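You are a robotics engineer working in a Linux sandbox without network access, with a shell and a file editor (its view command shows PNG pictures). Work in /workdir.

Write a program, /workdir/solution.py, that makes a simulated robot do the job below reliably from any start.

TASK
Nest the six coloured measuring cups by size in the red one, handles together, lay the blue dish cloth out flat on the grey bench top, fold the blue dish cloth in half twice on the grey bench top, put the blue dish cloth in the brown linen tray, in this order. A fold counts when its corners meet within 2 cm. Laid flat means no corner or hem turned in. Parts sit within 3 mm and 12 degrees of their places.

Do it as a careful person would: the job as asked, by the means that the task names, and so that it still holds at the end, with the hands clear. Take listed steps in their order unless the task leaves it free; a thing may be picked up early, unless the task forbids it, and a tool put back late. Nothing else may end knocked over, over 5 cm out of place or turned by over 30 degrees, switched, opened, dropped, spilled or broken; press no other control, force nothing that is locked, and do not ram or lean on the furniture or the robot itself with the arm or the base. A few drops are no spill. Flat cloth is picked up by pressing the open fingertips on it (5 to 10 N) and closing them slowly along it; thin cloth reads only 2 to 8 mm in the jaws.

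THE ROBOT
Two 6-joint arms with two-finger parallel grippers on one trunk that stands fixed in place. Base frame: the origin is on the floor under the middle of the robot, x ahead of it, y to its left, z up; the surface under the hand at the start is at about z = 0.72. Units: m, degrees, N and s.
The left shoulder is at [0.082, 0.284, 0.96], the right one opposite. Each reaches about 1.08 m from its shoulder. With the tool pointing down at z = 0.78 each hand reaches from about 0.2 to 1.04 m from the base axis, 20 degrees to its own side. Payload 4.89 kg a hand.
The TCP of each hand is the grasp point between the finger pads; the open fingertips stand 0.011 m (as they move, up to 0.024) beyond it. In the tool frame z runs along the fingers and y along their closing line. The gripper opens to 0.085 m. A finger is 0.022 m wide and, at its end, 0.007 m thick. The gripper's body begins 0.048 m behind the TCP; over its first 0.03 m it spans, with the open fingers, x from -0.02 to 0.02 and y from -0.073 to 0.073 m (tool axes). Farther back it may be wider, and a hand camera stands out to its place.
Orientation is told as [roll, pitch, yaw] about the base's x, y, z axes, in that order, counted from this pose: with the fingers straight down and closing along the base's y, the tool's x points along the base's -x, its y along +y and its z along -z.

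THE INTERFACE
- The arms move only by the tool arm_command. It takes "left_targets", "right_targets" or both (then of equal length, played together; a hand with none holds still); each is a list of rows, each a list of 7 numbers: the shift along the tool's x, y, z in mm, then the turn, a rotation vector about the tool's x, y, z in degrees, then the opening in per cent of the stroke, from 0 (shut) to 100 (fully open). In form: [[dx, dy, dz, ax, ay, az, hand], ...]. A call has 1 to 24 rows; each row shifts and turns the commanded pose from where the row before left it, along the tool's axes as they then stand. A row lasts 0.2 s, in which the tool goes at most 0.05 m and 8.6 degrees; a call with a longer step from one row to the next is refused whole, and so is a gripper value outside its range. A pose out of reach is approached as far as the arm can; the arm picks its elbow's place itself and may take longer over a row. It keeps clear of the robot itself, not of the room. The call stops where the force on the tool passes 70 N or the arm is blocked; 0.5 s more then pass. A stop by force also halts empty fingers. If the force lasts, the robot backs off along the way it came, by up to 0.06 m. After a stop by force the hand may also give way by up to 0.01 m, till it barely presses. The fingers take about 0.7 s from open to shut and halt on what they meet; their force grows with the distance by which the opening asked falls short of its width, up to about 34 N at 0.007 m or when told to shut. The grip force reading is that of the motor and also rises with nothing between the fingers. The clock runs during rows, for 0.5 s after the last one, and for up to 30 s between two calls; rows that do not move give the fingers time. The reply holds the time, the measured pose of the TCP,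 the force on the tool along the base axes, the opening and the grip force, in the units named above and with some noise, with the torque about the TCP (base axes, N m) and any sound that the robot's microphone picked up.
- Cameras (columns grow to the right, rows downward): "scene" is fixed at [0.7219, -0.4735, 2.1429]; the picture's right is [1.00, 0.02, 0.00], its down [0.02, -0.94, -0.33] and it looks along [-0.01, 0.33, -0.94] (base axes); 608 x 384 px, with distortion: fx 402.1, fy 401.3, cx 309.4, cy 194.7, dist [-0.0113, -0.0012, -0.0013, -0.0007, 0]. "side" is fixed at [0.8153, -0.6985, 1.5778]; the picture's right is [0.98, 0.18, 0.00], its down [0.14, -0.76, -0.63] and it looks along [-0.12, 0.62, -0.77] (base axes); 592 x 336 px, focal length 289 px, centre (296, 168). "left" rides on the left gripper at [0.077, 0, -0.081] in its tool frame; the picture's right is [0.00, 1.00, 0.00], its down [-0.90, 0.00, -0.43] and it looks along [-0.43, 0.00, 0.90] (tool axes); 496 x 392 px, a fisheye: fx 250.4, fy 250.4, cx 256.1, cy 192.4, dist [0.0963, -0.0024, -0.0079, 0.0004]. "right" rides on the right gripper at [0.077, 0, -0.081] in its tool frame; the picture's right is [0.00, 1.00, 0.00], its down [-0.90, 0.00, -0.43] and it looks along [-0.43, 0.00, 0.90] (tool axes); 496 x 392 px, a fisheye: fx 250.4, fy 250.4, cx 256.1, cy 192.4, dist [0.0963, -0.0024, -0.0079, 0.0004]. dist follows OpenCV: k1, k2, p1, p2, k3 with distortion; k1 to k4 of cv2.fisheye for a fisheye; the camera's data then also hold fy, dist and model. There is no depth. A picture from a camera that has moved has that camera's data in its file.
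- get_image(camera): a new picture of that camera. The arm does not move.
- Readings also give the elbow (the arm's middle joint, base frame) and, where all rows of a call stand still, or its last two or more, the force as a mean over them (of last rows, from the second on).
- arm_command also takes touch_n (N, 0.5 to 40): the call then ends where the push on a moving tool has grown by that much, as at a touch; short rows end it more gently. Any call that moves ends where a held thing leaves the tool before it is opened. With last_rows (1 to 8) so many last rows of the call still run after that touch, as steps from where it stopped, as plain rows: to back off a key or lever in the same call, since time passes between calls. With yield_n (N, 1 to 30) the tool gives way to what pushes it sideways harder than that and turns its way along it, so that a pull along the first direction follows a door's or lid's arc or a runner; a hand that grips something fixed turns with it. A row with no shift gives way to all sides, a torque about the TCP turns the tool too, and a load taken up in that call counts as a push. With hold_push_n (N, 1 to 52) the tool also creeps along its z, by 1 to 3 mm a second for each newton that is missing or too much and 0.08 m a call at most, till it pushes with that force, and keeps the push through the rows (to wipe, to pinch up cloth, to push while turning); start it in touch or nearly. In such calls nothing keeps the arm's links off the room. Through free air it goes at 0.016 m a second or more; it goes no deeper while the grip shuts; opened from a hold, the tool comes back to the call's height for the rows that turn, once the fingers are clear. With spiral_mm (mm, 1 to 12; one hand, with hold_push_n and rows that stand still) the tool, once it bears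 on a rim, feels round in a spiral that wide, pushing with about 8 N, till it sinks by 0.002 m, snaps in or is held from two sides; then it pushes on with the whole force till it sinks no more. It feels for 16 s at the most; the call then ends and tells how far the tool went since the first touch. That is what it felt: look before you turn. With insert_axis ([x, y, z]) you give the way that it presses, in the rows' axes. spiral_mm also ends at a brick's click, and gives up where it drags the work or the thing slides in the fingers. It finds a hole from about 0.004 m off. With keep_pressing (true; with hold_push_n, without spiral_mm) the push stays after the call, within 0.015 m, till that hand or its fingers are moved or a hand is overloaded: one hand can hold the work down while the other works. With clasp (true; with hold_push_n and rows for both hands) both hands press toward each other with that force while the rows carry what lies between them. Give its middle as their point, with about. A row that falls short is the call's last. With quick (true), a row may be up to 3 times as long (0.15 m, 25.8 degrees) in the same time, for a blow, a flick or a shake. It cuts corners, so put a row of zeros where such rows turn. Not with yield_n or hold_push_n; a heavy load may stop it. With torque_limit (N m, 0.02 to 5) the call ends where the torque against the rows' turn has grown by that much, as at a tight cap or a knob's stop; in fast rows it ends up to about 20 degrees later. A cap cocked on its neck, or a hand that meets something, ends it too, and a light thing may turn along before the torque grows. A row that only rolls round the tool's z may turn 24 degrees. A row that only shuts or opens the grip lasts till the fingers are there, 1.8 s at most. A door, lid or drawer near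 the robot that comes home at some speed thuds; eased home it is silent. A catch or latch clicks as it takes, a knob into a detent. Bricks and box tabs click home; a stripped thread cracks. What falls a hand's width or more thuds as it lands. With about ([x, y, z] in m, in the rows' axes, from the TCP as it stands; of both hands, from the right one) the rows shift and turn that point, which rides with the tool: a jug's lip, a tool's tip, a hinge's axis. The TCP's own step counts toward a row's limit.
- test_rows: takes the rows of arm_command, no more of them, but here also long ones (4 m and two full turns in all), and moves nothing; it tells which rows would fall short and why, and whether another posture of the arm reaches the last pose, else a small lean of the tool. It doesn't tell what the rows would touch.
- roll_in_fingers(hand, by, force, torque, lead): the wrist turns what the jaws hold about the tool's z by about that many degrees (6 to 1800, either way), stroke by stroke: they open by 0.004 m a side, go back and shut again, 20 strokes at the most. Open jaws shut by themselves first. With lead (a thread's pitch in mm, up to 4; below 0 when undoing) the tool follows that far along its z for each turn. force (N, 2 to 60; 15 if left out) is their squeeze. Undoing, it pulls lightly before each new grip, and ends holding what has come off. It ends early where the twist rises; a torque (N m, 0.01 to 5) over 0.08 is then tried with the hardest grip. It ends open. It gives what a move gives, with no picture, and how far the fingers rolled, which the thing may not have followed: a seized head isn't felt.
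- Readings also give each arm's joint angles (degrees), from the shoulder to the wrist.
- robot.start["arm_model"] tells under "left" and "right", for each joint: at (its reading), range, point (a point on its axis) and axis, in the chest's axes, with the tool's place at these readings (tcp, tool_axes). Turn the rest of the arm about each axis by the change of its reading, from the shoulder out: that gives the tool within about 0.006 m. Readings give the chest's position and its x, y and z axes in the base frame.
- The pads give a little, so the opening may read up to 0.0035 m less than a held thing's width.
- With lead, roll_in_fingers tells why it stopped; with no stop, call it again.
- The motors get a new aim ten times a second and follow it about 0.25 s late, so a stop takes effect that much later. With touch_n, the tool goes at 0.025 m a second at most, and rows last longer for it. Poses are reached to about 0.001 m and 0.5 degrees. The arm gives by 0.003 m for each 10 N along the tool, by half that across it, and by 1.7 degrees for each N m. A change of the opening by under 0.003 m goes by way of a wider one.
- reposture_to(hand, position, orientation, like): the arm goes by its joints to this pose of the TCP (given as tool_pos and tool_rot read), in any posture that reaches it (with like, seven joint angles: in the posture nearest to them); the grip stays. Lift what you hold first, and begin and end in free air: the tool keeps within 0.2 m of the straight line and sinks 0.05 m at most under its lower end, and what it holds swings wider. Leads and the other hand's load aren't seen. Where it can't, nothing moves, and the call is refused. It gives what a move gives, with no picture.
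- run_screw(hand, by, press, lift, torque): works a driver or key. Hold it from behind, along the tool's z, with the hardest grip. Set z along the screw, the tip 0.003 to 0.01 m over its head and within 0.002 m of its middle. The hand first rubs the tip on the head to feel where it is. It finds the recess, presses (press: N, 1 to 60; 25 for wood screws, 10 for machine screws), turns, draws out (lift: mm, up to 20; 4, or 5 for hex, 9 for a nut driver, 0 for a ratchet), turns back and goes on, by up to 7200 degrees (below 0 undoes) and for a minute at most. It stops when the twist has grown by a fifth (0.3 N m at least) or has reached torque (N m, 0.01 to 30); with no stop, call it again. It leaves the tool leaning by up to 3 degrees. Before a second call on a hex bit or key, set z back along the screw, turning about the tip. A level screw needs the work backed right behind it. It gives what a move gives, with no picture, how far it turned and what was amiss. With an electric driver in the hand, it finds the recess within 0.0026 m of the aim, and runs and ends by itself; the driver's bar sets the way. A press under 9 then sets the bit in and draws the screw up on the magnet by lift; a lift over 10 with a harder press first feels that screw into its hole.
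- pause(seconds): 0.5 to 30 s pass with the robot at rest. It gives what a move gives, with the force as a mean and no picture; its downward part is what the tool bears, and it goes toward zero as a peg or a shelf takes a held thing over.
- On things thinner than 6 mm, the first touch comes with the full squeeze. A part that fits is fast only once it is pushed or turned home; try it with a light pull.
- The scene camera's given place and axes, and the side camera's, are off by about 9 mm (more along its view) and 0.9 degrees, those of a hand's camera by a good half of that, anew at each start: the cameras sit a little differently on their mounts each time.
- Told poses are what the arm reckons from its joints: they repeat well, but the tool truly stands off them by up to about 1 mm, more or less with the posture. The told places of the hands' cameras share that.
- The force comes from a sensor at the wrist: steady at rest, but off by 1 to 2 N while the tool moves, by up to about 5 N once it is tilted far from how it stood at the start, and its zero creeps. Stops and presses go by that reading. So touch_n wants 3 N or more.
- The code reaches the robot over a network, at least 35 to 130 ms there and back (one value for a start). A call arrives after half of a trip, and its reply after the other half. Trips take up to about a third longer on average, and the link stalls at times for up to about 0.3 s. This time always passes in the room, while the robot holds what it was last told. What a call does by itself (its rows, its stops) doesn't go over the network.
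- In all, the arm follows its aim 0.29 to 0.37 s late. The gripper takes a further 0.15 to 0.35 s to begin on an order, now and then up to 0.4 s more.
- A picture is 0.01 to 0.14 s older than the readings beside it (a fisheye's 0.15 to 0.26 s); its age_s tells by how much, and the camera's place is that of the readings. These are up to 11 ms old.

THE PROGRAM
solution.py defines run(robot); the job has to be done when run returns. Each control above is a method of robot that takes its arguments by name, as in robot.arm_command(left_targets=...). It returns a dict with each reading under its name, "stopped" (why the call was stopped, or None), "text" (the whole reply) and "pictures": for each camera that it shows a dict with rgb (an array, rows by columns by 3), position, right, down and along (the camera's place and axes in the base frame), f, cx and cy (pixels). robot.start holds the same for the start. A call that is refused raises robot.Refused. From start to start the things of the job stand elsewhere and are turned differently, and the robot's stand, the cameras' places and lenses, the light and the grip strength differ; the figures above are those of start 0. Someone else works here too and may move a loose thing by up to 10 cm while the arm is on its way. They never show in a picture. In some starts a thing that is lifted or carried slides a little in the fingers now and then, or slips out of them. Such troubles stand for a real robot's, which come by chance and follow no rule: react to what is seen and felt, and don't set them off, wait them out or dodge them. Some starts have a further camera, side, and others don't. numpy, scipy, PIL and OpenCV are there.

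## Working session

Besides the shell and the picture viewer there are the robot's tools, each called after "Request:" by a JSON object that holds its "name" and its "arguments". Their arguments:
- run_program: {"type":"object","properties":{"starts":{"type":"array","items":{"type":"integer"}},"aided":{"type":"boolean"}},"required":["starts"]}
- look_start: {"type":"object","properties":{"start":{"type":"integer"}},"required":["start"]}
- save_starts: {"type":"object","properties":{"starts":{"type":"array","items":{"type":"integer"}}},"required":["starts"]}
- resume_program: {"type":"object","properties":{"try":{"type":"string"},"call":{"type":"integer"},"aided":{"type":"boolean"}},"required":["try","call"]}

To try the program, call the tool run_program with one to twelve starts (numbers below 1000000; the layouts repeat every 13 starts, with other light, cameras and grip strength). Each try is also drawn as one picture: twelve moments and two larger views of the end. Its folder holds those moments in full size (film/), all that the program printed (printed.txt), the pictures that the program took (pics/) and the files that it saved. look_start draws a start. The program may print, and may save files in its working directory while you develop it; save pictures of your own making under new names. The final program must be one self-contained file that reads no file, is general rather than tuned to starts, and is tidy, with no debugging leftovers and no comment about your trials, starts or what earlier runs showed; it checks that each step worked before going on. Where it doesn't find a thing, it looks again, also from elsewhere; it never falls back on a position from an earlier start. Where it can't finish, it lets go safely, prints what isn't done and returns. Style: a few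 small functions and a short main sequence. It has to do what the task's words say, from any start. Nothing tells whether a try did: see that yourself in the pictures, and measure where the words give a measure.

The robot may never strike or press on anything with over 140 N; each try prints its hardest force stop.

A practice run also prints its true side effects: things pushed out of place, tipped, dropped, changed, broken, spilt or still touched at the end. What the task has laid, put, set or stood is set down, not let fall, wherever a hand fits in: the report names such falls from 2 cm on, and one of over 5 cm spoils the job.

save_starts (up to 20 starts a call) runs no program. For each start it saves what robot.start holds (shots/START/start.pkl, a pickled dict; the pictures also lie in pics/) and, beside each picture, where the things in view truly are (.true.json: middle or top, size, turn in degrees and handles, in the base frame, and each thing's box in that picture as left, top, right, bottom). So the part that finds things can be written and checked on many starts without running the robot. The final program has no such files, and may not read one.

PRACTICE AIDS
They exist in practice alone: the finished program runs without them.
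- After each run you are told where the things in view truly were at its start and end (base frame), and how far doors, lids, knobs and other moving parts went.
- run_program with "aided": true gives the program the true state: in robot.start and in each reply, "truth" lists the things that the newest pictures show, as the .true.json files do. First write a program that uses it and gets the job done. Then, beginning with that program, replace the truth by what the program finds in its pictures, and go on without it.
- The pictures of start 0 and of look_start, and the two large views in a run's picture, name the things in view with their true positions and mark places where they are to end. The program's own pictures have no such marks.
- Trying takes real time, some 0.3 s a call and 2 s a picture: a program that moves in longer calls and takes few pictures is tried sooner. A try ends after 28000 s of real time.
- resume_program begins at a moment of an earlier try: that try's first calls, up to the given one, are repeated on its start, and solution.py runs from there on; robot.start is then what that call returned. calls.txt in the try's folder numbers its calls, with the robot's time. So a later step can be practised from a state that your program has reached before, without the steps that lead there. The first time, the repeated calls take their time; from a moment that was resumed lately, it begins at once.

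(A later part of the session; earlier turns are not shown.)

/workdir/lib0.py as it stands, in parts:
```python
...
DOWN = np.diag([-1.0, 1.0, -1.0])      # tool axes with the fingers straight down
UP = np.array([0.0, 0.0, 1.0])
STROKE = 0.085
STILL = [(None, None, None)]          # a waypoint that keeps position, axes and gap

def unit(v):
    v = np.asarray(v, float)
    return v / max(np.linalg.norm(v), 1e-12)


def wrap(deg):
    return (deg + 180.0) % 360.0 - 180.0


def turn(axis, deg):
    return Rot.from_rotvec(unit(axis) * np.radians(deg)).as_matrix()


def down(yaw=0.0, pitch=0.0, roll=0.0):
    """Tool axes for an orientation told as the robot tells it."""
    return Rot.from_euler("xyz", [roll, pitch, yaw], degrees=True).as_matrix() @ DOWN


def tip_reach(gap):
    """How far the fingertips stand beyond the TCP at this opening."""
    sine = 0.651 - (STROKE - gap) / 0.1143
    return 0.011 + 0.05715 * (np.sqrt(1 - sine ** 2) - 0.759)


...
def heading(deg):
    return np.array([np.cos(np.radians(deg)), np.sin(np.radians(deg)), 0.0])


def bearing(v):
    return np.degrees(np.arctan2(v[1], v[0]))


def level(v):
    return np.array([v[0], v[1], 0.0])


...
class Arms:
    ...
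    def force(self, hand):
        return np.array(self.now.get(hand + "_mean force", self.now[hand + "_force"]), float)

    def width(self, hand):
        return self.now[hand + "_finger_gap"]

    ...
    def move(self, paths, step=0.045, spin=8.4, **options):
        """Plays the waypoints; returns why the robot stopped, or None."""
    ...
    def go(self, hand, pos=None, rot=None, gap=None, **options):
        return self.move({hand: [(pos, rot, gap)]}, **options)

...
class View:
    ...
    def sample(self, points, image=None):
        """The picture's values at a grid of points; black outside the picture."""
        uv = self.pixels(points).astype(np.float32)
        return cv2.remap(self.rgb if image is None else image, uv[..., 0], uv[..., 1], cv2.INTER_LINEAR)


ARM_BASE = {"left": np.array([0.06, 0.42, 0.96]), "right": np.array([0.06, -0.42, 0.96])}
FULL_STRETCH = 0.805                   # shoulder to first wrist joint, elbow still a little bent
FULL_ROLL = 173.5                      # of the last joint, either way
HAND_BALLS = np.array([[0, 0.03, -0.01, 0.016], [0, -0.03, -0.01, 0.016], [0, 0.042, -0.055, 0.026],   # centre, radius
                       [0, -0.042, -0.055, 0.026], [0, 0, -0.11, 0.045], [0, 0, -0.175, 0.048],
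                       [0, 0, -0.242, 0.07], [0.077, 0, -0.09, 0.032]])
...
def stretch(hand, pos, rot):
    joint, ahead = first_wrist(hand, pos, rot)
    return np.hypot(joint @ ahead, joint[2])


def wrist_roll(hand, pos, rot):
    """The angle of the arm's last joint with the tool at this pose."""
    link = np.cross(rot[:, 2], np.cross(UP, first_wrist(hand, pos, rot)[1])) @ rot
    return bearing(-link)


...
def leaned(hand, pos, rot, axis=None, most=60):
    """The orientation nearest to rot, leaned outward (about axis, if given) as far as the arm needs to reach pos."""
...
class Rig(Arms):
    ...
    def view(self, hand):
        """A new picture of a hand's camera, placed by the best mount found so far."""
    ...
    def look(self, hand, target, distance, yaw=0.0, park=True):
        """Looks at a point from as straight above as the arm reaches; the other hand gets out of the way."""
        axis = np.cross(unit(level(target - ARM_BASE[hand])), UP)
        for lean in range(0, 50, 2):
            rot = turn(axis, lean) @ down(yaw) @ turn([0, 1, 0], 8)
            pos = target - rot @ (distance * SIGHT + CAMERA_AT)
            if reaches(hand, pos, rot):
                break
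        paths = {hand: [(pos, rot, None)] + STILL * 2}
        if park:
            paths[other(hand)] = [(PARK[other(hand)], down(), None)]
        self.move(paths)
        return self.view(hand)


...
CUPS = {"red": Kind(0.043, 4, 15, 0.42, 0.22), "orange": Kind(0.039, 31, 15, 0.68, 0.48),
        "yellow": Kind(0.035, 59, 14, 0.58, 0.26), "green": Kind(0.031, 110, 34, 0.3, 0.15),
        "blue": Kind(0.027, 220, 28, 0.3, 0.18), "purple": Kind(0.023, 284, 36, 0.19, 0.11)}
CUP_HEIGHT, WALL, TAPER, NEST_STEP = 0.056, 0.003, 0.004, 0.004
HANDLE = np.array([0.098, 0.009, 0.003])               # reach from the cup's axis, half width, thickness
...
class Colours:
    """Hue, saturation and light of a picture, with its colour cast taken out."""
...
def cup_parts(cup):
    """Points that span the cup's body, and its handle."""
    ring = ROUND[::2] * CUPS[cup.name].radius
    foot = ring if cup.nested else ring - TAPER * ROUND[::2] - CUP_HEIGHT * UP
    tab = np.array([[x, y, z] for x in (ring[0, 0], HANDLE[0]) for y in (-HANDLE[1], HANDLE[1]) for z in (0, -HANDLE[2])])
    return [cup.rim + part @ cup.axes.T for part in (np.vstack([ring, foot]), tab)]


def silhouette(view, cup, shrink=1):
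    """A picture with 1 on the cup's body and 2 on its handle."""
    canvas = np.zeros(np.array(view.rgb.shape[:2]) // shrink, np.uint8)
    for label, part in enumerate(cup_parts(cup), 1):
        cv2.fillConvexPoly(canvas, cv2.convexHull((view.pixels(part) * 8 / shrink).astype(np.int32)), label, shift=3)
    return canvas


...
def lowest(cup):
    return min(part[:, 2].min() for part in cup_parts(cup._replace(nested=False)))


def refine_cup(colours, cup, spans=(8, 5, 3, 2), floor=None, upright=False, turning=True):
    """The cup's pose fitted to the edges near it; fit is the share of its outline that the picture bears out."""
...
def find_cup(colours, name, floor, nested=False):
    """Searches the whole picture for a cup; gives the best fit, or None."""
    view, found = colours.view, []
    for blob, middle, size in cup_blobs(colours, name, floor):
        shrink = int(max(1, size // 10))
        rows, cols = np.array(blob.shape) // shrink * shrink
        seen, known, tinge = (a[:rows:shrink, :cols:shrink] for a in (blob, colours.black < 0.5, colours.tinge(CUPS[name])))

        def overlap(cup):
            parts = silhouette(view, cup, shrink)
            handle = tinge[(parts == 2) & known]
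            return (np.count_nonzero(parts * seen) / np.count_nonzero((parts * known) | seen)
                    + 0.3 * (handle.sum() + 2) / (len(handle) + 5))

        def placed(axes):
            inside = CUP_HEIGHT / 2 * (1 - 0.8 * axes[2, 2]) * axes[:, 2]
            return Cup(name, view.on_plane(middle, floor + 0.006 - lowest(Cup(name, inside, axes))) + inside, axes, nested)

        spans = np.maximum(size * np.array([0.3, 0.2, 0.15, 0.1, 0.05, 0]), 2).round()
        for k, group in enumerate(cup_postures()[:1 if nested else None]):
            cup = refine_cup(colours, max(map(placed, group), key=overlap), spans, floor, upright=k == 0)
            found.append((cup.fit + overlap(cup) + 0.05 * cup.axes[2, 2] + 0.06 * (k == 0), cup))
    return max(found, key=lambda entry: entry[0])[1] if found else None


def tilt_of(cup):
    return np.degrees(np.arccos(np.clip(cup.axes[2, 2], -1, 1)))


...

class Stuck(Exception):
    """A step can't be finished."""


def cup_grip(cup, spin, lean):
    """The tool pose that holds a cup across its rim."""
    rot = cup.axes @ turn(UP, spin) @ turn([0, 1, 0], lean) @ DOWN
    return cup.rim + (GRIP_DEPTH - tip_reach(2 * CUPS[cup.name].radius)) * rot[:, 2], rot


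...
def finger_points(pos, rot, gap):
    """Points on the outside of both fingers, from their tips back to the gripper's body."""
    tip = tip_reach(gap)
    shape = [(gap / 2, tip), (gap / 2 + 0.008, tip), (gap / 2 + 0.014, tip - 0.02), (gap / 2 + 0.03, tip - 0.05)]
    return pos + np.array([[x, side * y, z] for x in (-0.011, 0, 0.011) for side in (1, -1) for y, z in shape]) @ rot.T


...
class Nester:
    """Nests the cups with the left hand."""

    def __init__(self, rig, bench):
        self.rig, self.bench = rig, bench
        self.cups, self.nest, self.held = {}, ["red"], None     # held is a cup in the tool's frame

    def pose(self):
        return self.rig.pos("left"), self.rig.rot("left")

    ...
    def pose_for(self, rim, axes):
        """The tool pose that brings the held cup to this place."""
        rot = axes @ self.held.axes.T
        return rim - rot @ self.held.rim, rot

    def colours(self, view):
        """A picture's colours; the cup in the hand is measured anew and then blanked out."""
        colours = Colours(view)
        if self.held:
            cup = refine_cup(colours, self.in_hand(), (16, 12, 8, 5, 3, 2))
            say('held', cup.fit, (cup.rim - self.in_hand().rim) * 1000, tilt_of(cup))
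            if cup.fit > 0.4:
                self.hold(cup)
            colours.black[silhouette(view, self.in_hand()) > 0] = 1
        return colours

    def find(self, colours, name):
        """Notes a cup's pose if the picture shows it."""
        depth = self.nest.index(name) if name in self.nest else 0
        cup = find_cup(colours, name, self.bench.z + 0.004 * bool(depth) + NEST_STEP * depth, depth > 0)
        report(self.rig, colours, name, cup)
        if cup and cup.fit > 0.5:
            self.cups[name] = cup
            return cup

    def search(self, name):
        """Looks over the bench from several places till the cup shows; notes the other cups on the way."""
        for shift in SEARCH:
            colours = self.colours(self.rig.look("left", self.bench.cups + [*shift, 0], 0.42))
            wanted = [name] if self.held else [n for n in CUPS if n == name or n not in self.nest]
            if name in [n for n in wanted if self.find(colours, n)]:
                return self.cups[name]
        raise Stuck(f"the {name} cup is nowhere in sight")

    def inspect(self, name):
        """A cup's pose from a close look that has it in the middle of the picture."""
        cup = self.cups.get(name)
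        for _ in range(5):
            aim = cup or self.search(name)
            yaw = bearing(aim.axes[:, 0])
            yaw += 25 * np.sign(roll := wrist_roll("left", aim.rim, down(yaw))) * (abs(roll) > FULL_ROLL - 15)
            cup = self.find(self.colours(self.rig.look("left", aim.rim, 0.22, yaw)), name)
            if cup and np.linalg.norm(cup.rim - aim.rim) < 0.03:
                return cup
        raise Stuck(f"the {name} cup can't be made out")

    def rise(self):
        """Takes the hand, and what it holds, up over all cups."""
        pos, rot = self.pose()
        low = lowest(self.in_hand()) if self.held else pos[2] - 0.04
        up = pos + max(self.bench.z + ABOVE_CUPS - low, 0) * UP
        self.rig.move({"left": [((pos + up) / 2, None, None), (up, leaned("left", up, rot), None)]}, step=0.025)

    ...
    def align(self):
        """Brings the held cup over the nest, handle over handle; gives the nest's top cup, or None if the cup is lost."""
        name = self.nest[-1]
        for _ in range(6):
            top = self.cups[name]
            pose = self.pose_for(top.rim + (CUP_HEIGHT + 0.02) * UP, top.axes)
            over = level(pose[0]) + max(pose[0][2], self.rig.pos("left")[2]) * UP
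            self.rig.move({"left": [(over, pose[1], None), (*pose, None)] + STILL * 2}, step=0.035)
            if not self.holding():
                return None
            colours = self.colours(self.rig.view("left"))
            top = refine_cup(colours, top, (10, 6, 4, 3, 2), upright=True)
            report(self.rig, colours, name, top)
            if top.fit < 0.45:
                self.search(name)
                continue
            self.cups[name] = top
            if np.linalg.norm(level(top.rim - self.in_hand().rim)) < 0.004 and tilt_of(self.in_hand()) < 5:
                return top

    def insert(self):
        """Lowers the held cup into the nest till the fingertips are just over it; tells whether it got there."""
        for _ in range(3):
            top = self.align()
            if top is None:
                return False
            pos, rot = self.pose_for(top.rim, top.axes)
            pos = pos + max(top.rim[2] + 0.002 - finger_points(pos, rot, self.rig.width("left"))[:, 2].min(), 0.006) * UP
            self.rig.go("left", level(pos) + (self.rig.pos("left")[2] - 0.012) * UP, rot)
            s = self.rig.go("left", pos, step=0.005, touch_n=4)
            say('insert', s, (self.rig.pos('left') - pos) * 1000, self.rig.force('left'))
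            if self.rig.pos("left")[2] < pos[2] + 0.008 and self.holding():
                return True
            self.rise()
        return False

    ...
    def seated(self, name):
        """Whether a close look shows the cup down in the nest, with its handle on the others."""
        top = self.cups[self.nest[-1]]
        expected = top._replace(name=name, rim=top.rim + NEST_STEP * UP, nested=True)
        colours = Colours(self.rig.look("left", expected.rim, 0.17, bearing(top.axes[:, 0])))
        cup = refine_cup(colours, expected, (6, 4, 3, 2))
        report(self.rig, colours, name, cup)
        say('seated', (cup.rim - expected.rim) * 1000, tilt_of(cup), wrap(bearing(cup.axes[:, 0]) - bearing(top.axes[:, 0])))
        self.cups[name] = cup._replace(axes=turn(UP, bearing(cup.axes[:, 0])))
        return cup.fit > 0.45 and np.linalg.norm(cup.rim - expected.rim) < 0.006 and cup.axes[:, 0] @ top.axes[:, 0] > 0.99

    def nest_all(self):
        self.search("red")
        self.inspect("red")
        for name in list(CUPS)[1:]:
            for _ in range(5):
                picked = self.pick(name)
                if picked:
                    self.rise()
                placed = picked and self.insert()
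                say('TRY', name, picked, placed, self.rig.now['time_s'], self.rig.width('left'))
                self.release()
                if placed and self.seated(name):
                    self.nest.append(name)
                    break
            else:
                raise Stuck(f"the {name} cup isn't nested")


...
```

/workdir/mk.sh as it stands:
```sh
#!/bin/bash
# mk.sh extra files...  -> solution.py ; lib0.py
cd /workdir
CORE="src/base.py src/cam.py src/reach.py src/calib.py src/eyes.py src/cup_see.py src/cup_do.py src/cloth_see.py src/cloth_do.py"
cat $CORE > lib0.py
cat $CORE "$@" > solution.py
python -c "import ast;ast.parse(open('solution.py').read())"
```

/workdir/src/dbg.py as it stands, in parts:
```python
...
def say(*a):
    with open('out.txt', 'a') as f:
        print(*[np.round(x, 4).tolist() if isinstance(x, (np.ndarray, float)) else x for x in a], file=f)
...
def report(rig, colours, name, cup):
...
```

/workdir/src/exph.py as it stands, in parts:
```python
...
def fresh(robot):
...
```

View /workdir/view/a.png

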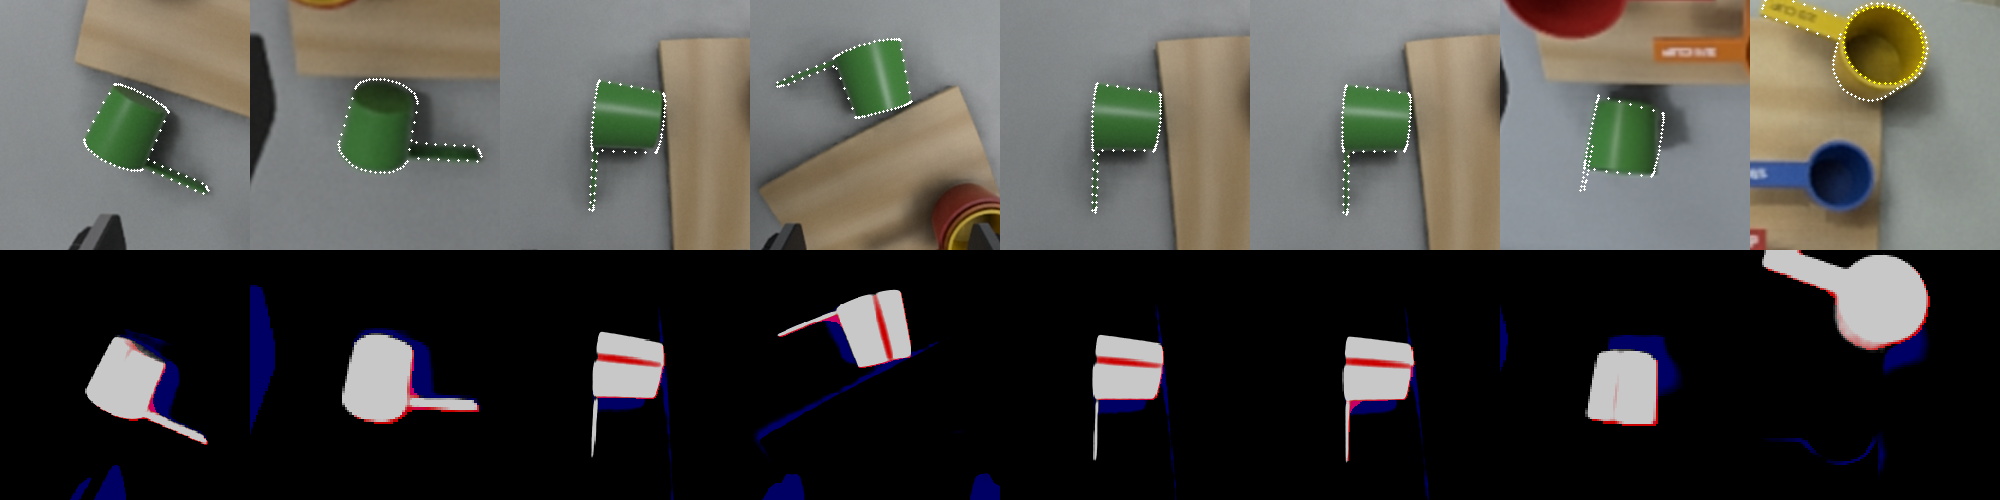

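```bash
cd /workdir; sed -i 's/0.05 \* cup.axes\[2, 2\] + 0.06/0.1 * cup.axes[2, 2] + 0.06/' src/cup_see.py
cat > src/cup_do.py <<'EOF'


GRIP_DEPTH = 0.013                     # how far the fingertips reach down a cup's side
ABOVE_CUPS = 0.11                      # what is this high over the bench passes over all cups
SEARCH = [(-0.07, 0), (-0.16, 0.12), (-0.16, -0.16), (0.1, 0.12), (0.1, -0.16), (-0.1, -0.42)]


def rim_grip(cup, spin, lean):
    """The tool pose that holds a cup across its rim."""
    rot = cup.axes @ turn(UP, spin) @ turn([0, 1, 0], lean) @ DOWN
    return cup.rim + (GRIP_DEPTH - tip_reach(2 * CUPS[cup.name].radius)) * rot[:, 2], rot


def tipping_axis(cup):
    """The level axis about which a cup has fallen over."""
    return unit(np.cross(UP, cup.axes[:, 2]) if tilt_of(cup) < 140 else level(cup.axes[:, 0]))


def waist_grip(cup, side, lean):
    """The tool pose that holds a fallen cup by its waist, leaning toward its mouth."""
    across = tipping_axis(cup)
    along = turn(across, lean) @ -UP
    waist = cup.rim - CUP_HEIGHT / 2 * cup.axes[:, 2]
    return (waist + (0.009 - tip_reach(2 * CUPS[cup.name].radius)) * along,
            np.stack([np.cross(side * across, along), side * across, along], axis=1))


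def cup_gap(cup):
    return min(2 * CUPS[cup.name].radius + 0.014, STROKE)


def finger_points(pos, rot, gap):
    """Points on the outside of both fingers, from their tips back to the gripper's body."""
    tip = tip_reach(gap)
    shape = [(gap / 2, tip), (gap / 2 + 0.008, tip), (gap / 2 + 0.014, tip - 0.02), (gap / 2 + 0.03, tip - 0.05)]
    return pos + np.array([[x, side * y, z] for x in (-0.011, 0, 0.011) for side in (1, -1) for y, z in shape]) @ rot.T


def cup_distance(cups, points):
    """How far each point is from the nearest of these cups."""
    distances = []
    for cup in cups:
        x, y, z = ((points - cup.rim) @ cup.axes).T
        distances.append(np.max([np.hypot(x, y) - CUPS[cup.name].radius, z, -CUP_HEIGHT - z], axis=0))
        distances.append(np.max([np.abs(y) - HANDLE[1], x - HANDLE[0], -x, z, -HANDLE[2] - z], axis=0))
    return np.min(distances, axis=0)


def strain(pose, cup, neighbours):
    """Zero if the left hand reaches this grip on a cup and is clear of the bench and the other cups."""
    pos, rot = pose
    balls = pos + HAND_BALLS[2:, :3] @ rot.T
    room = np.r_[np.minimum(cup_distance(neighbours, balls), balls[:, 2] - lowest(cup)) - HAND_BALLS[2:, 3],
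                 cup_distance(neighbours, finger_points(pos, rot, cup_gap(cup)))]
    beyond = max(stretch("left", p, rot) for p in (pos, pos - 0.04 * rot[:, 2])) - FULL_STRETCH
    wound = abs(wrist_roll("left", pos, rot)) - FULL_ROLL + 6
    return 400 * max(0.012 - room.min(), 0) + 500 * max(beyond, 0) + 3 * max(wound, 0)


def choose_grip(cup, neighbours, nest):
    """The spin and lean of the rim grip that suits best, both here and over the nest."""
    def cost(grip):
        here, over = rim_grip(cup, *grip), cup._replace(rim=nest.rim + 0.05 * UP, axes=nest.axes)
        return (abs(grip[0]) / 40 + abs(grip[1]) / 15 + 2 * here[1][2, 2] ** 3
                + strain(here, cup, neighbours) + strain(rim_grip(over, *grip), over, neighbours))

    spins = [flip + spin for flip in (0, 180) for spin in (-35, -18, 0, 18, 35)]
    return min(itertools.product(spins, range(-30, 31, 6)), key=cost)


def bare_spots(colours, bench):
    """The places near the cups that lie farthest from any change of colour."""
    x, y = np.meshgrid(np.arange(bench.edge, bench.edge + 0.4, 0.004), np.arange(-0.3, 0.25, 0.004) + bench.cups[1])
    grid = np.stack([x, y, np.full(x.shape, bench.z + 0.006)], axis=-1)
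    tint = colours.vivid[..., None] * np.stack([np.cos(np.radians(colours.hue)), np.sin(np.radians(colours.hue))], axis=-1)
    layers = colours.view.sample(grid, np.dstack([tint, 1 - colours.black]).astype(np.float32))
    change = cv2.morphologyEx(cv2.blur(layers, (3, 3)), cv2.MORPH_GRADIENT, np.ones((5, 5))).max(axis=2)
    room = ndimage.distance_transform_edt(np.pad((change < 0.15) & (layers[..., 2] > 0.5), 1))[1:-1, 1:-1][::5, ::5]
    return grid[::5, ::5][room >= min(11, 0.9 * room.max())]


class Nester:
    """Nests the cups with the left hand."""

    def __init__(self, rig, bench):
        self.rig, self.bench = rig, bench
        self.cups, self.nest, self.held = {}, ["red"], None     # held is a cup in the tool's frame

    def pose(self):
        return self.rig.pos("left"), self.rig.rot("left")

    def in_hand(self):
        pos, rot = self.pose()
        return self.held._replace(rim=pos + rot @ self.held.rim, axes=rot @ self.held.axes)

    def hold(self, cup):
        pos, rot = self.pose()
        self.held = cup._replace(rim=(cup.rim - pos) @ rot, axes=rot.T @ cup.axes)

    def holding(self):
        return abs(self.rig.width("left") - 2 * CUPS[self.held.name].radius + 0.002) < 0.005

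    def pose_for(self, rim, axes):
        """The tool pose that brings the held cup to this place."""
        rot = axes @ self.held.axes.T
        return rim - rot @ self.held.rim, rot

    def neighbours(self, name):
        return [cup for cup in self.cups.values() if cup.name != name]

    def colours(self, view):
        """A picture's colours; the cup in the hand is measured anew and then blanked out."""
        colours = Colours(view)
        if self.held:
            cup = refine_cup(colours, self.in_hand(), (16, 12, 8, 5, 3, 2))
            say('held', cup.fit, (cup.rim - self.in_hand().rim) * 1000, tilt_of(cup))
            if cup.fit > 0.4:
                self.hold(cup)
            colours.black[silhouette(view, self.in_hand()) > 0] = 1
        return colours

    def find(self, colours, name):
        """Notes a cup's pose if the picture shows it."""
        depth = self.nest.index(name) if name in self.nest else 0
        cup = find_cup(colours, name, self.bench.z + NEST_STEP * (depth + bool(depth)), depth > 0)
        report(self.rig, colours, name, cup)
        if cup and cup.fit > 0.5:
            self.cups[name] = cup
            return cup

    def search(self, name):
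        """Looks over the bench from several places till the cup shows; notes the loose cups on the way."""
        for shift in SEARCH:
            colours = self.colours(self.rig.look("left", self.bench.cups + [*shift, 0], 0.42))
            wanted = [name] if self.held else [n for n in CUPS if n == name or n not in self.nest]
            if name in [n for n in wanted if self.find(colours, n)]:
                return self.cups[name]
        raise Stuck(f"the {name} cup is nowhere in sight")

    def inspect(self, name):
        """A cup's pose from a close look; with a cup in the hand the look goes past that one."""
        cup = self.cups.get(name)
        for _ in range(6):
            aim = cup or self.search(name)
            yaw = bearing(aim.axes[:, 0])
            target = aim.rim + 0.11 * heading(yaw + 90) * bool(self.held)
            cup = self.find(self.colours(self.rig.look("left", target, 0.22 + 0.04 * bool(self.held), yaw)), name)
            if cup and np.linalg.norm(cup.rim - aim.rim) < 0.03:
                return cup
        raise Stuck(f"the {name} cup can't be made out")

    def rise(self):
        """Takes the hand, and what it holds, up over all cups."""
        pos, rot = self.pose()
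        low = lowest(self.in_hand()) if self.held else pos[2] - 0.04
        up = pos + max(self.bench.z + ABOVE_CUPS - low, 0) * UP
        self.rig.move({"left": [(pos + 0.3 * (up - pos), None, None), (up, leaned("left", up, rot), None)]}, step=0.025)

    def carry(self, rim, axes):
        """Takes the held cup across at its height, then down to this place; tells whether it is still held."""
        pos, rot = self.pose_for(rim, axes)
        over = level(pos) + max(pos[2], self.rig.pos("left")[2]) * UP
        self.rig.move({"left": [(over, leaned("left", over, rot), None), (pos, rot, None)] + STILL * 2}, step=0.035)
        return self.holding()

    def take(self, cup, grip):
        """Grips a cup after a last look at it and lifts it; tells whether the hand has it."""
        rig, (pos, rot) = self.rig, grip(cup)
        rig.go("left", pos - 0.09 * rot[:, 2], leaned("left", pos - 0.09 * rot[:, 2], rot), cup_gap(cup))
        for _ in range(3):
            rig.move({"left": [(pos - 0.035 * rot[:, 2] * (1 + (tilt_of(cup) > 50)), rot, None)] + STILL * 2})
            colours = Colours(rig.view("left"))
            cup = refine_cup(colours, cup, (12, 8, 5, 3, 2))
            report(rig, colours, cup.name, cup)
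            if cup.fit < 0.45:
                return False
            aimed, (pos, rot) = pos, grip(cup)
            if np.linalg.norm(pos - aimed) < 0.006:
                break
        rig.go("left", pos - 0.02 * rot[:, 2] * (1 + (tilt_of(cup) > 50)), rot)
        if rig.go("left", pos, step=0.005, touch_n=4) or np.linalg.norm(rig.pos("left") - pos) > 0.003:
            say('blocked', rig.now['stopped'], rig.pos('left') - pos)
            return False
        rig.go("left", gap=0.0)
        self.hold(cup)
        say('width', rig.width('left'), rig.force('left'))
        if self.holding():
            self.rise()
        return self.holding()

    def release(self):
        """Opens the fingers and draws them back, then up."""
        pos, rot = self.pose()
        gap = min(self.rig.width("left") + 0.016, STROKE)
        self.rig.move({"left": [(None, None, gap), *STILL, (pos - 0.04 * rot[:, 2], None, None)]}, step=0.02)
        self.held = None
        self.rise()
        self.rig.go("left", gap=STROKE)

    def stand_up(self, cup):
        """Sets a fallen cup down on a bare spot: a quarter turn more upright, or else where the hand can do that."""
        neighbours, quarter = self.neighbours(cup.name), min(tilt_of(cup), 94)
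        spots = bare_spots(Colours(self.rig.look("left", self.bench.cups - [0.06, 0, 0], 0.45)), self.bench)

        def cost(option):
            side, lean, righting = option
            after = cup._replace(axes=turn(tipping_axis(cup), -righting) @ cup.axes)
            pos, rot = waist_grip(cup, side, lean)
            balls = (pos - cup.rim + HAND_BALLS[:, :3] @ rot.T) @ cup.axes @ after.axes.T + cup.rim
            low = (balls[2:, 2] - HAND_BALLS[2:, 3]).min() - lowest(after)
            return strain((pos, rot), cup, neighbours) + 400 * max(0.012 - low, 0) + 3 * (righting == 0) + abs(lean - righting / 2) / 40

        side, lean, righting = min(itertools.product((1, -1), range(-30, 61, 5), (quarter, 0)), key=cost)
        say('stand', side, lean, righting, cost((side, lean, righting)), len(spots))
        if not self.take(cup, lambda seen: waist_grip(seen, side, lean)):
            return
        axes = turn(tipping_axis(cup), -righting) @ cup.axes
        places = [cup._replace(rim=spot + CUP_HEIGHT / 2 * level(turn(UP, yaw) @ axes[:, 2]), axes=turn(UP, yaw) @ axes)
                  for spot in spots[::1 + len(spots) // 40] for yaw in range(0, 360, 20)]
        places = [place._replace(rim=place.rim + (self.bench.z + 0.006 - lowest(place)) * UP) for place in places]

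        def crowding(place):
            regrip = waist_grip(place, 1, 45) if tilt_of(place) > 50 else rim_grip(place, 0, 0)
            room = cup_distance(neighbours, np.vstack(cup_parts(place))).min()
            return (strain(self.pose_for(place.rim, place.axes), place, neighbours) + strain(regrip, place, neighbours)
                    + 100 * max(0.04 - room, 0))

        place = min(places, key=crowding)
        say('place', place.rim, bearing(place.axes[:, 0]), crowding(place))
        self.rig.go("left", self.rig.pos("left") + 0.04 * UP, leaned("left", self.rig.pos("left") + 0.04 * UP, self.pose()[1]))
        if self.carry(place.rim + 0.025 * UP, place.axes):
            s = self.rig.go("left", self.rig.pos("left") - 0.04 * UP, step=0.005, touch_n=3)
            say('set', s)
            self.cups[cup.name] = self.in_hand()

    def align(self):
        """Brings the held cup over the nest, handle over handle; gives the nest's top cup, or None if the cup is lost."""
        name = self.nest[-1]
        for _ in range(6):
            known = self.cups[name]
            if not self.carry(known.rim + (CUP_HEIGHT + 0.02) * UP, turn(UP, bearing(known.axes[:, 0]))):
                return None
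            colours = self.colours(self.rig.view("left"))
            top = refine_cup(colours, known, (10, 6, 4, 3, 2), upright=True, turning=False)
            report(self.rig, colours, name, top)
            if top.fit < 0.45 or np.linalg.norm(level(top.rim - known.rim)) > 0.005:
                self.rise()
                self.inspect(name)
            elif np.linalg.norm(level(top.rim - self.in_hand().rim)) < 0.005 and tilt_of(self.in_hand()) < 5:
                self.cups[name] = top
                return top

    def insert(self):
        """Lowers the held cup into the nest till the fingertips are just over it; tells whether it got there."""
        for _ in range(3):
            top = self.align()
            if top is None:
                return False
            pos, rot = self.pose_for(top.rim, top.axes)
            pos = pos + max(top.rim[2] + 0.002 - finger_points(pos, rot, self.rig.width("left"))[:, 2].min(), 0.006) * UP
            self.rig.go("left", level(pos) + (self.rig.pos("left")[2] - 0.012) * UP, rot)
            s = self.rig.go("left", pos, step=0.005, touch_n=4)
            say('insert', s, (self.rig.pos('left') - pos) * 1000, self.rig.force('left'))
            if self.rig.pos("left")[2] < pos[2] + 0.008:
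                return True
            self.rise()
        return False

    def seated(self, name):
        """Whether a close look shows the cup down in the nest, with its handle on the others."""
        top = self.cups[self.nest[-1]]
        expected = top._replace(name=name, rim=top.rim + NEST_STEP * UP, nested=True)
        colours = Colours(self.rig.look("left", expected.rim, 0.17, bearing(top.axes[:, 0])))
        cup = refine_cup(colours, expected, (6, 4, 3, 2))
        report(self.rig, colours, name, cup)
        say('seated', (cup.rim - expected.rim) * 1000, tilt_of(cup), wrap(bearing(cup.axes[:, 0]) - bearing(top.axes[:, 0])))
        if cup.fit > 0.45 and np.linalg.norm(cup.rim - expected.rim) < 0.006 and cup.axes[:, 0] @ top.axes[:, 0] > 0.99:
            self.cups[name] = cup._replace(axes=top.axes)
            return True
        return False

    def add(self, name):
        """Puts a cup into the nest, however often it has to be picked up for that."""
        for _ in range(8):
            cup, lowered = self.inspect(name), False
            if tilt_of(cup) > 50:
                self.stand_up(cup)
            else:
                grip = choose_grip(cup, self.neighbours(name), self.cups[self.nest[-1]])
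                say('grip', name, grip)
                lowered = self.take(cup, lambda seen: rim_grip(seen, *grip)) and self.insert()
            say('TRY', name, lowered, self.rig.now['time_s'], self.rig.width('left'))
            self.release()
            if lowered and self.seated(name):
                return self.nest.append(name)
        raise Stuck(f"the {name} cup isn't nested")


def nest_cups(rig, bench):
    nester = Nester(rig, bench)
    nester.inspect("red")
    for name in list(CUPS)[1:]:
        nester.add(name)
    return nester.cups["red"]
EOF
python - <<'EOF'
b=open('src/base.py').read()
b=b.replace("def unit(v):",'''class Stuck(Exception):
    """A step can't be finished."""


def unit(v):''',1)
open('src/base.py','w').write(b)
e=open('src/eyes.py').read()
e=e.replace("""        axis = np.cross(unit(level(target - ARM_BASE[hand])), UP)
""","""        axis = np.cross(unit(level(target - ARM_BASE[hand])), UP)
        roll = wrist_roll(hand, target, down(yaw))
        yaw += np.sign(roll) * max(abs(roll) - FULL_ROLL + 20, 0)
""")
open('src/eyes.py','w').write(e)
EOF
cat > src/exp15.py <<'EOF'
class B: z = 0.72; cups = np.array([0.74, 0.33, 0.76]); edge = 0.544
def run(robot):
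    rig = fresh(robot)
    n = Nester(rig, B); n.nest = ['red', 'orange', 'yellow']
    n.inspect('yellow'); n.cups['red'] = n.cups['yellow']._replace(name='red', nested=False, rim=n.cups['yellow'].rim - 0.008 * UP)
    try: n.add('green')
    except Stuck as e: say('STUCK', e); print(e)
EOF
./mk.sh src/dbg.py src/exph.py src/exp15.py; python - <<'EOF'
from lib0 import *
for y in (0,100,170,-170,-100,160): 
    t=np.array([.7,.3,.78]); r=wrist_roll('left',t,down(y)); y2=y+np.sign(r)*max(abs(r)-FULL_ROLL+20,0); print(y,r,wrist_roll('left',t,down(y2)))
EOF
```

```text
0 -1.2560270199289436 -1.2560270199289436
100 98.74397298007105 98.74397298007105
170 168.74397298007108 -176.01205403985787
-170 -171.25602701992895 170.9879459601421
-100 -101.25602701992895 -101.25602701992895
160 158.74397298007105 163.98794596014213
```

Request:
{"name": "resume_program", "arguments": {"try": "021_start26", "call": 56, "aided": true}}

```text
start 26: the program ran to its end; ended at 207 s after 63 calls; force stops 0; side effects: none; picture: runs/022_start26/film.png
truly, at the start (base frame, m): orange nesting cup middle [0.797, 0.457, 0.748], turned 177.0 degrees; yellow nesting cup middle [0.599, 0.431, 0.758], turned -48.0 degrees; green nesting cup middle [0.904, 0.325, 0.76], turned 19.0 degrees; blue nesting cup middle [0.723, 0.336, 0.76], turned -90.0 degrees; purple nesting cup middle [0.671, 0.255, 0.76], turned 90.0 degrees; blue dish cloth middle [0.705, -0.099, 0.743], its own corners [[0.649, -0.088, 0.721], [0.642, -0.199, 0.721], [0.696, -0.16, 0.721], [0.766, 0.028, 0.721]], 22% lying open; grey bench top top [0.889, -0.04, 0.72], turned -90.0 degrees; linen tray top [0.818, -0.374, 0.725], turned -75.0 degrees; red nesting cup middle [0.775, 0.245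, 0.76], turned 90.0 degrees; drying board middle [0.744, 0.295, 0.726], turned -90.0 degrees; brown linen tray middle [0.818, -0.374, 0.735], turned -75.0 degrees
truly, at the end (base frame, m): orange nesting cup middle [0.776, 0.246, 0.764], turned 89.0 degrees; yellow nesting cup middle [0.776, 0.249, 0.768], turned 89.0 degrees; green nesting cup middle [0.776, 0.252, 0.772], turned 89.0 degrees; blue nesting cup middle [0.723, 0.336, 0.76], turned -90.0 degrees; purple nesting cup middle [0.671, 0.255, 0.76], turned 90.0 degrees; blue dish cloth middle [0.705, -0.099, 0.743], its own corners [[0.649, -0.088, 0.721], [0.642, -0.199, 0.721], [0.696, -0.16, 0.721], [0.766, 0.028, 0.721]], 22% lying open; grey bench top top [0.889, -0.04, 0.72], turned -90.0 degrees; linen tray top [0.818, -0.374, 0.725], turned -75.0 degrees; red nesting cup middle [0.775, 0.245, 0.76], turned 90.0 degrees; drying board middle [0.744, 0.295, 0.726], turned -90.0 degrees; brown linen tray middle [0.818, -0.374, 0.735], turned -75.0 degrees
truly, parts that move: door lever turns from 0 (shut) to 40 (open) degrees: -0 at the start, -0 to -0 on the way, -0 at the end
```

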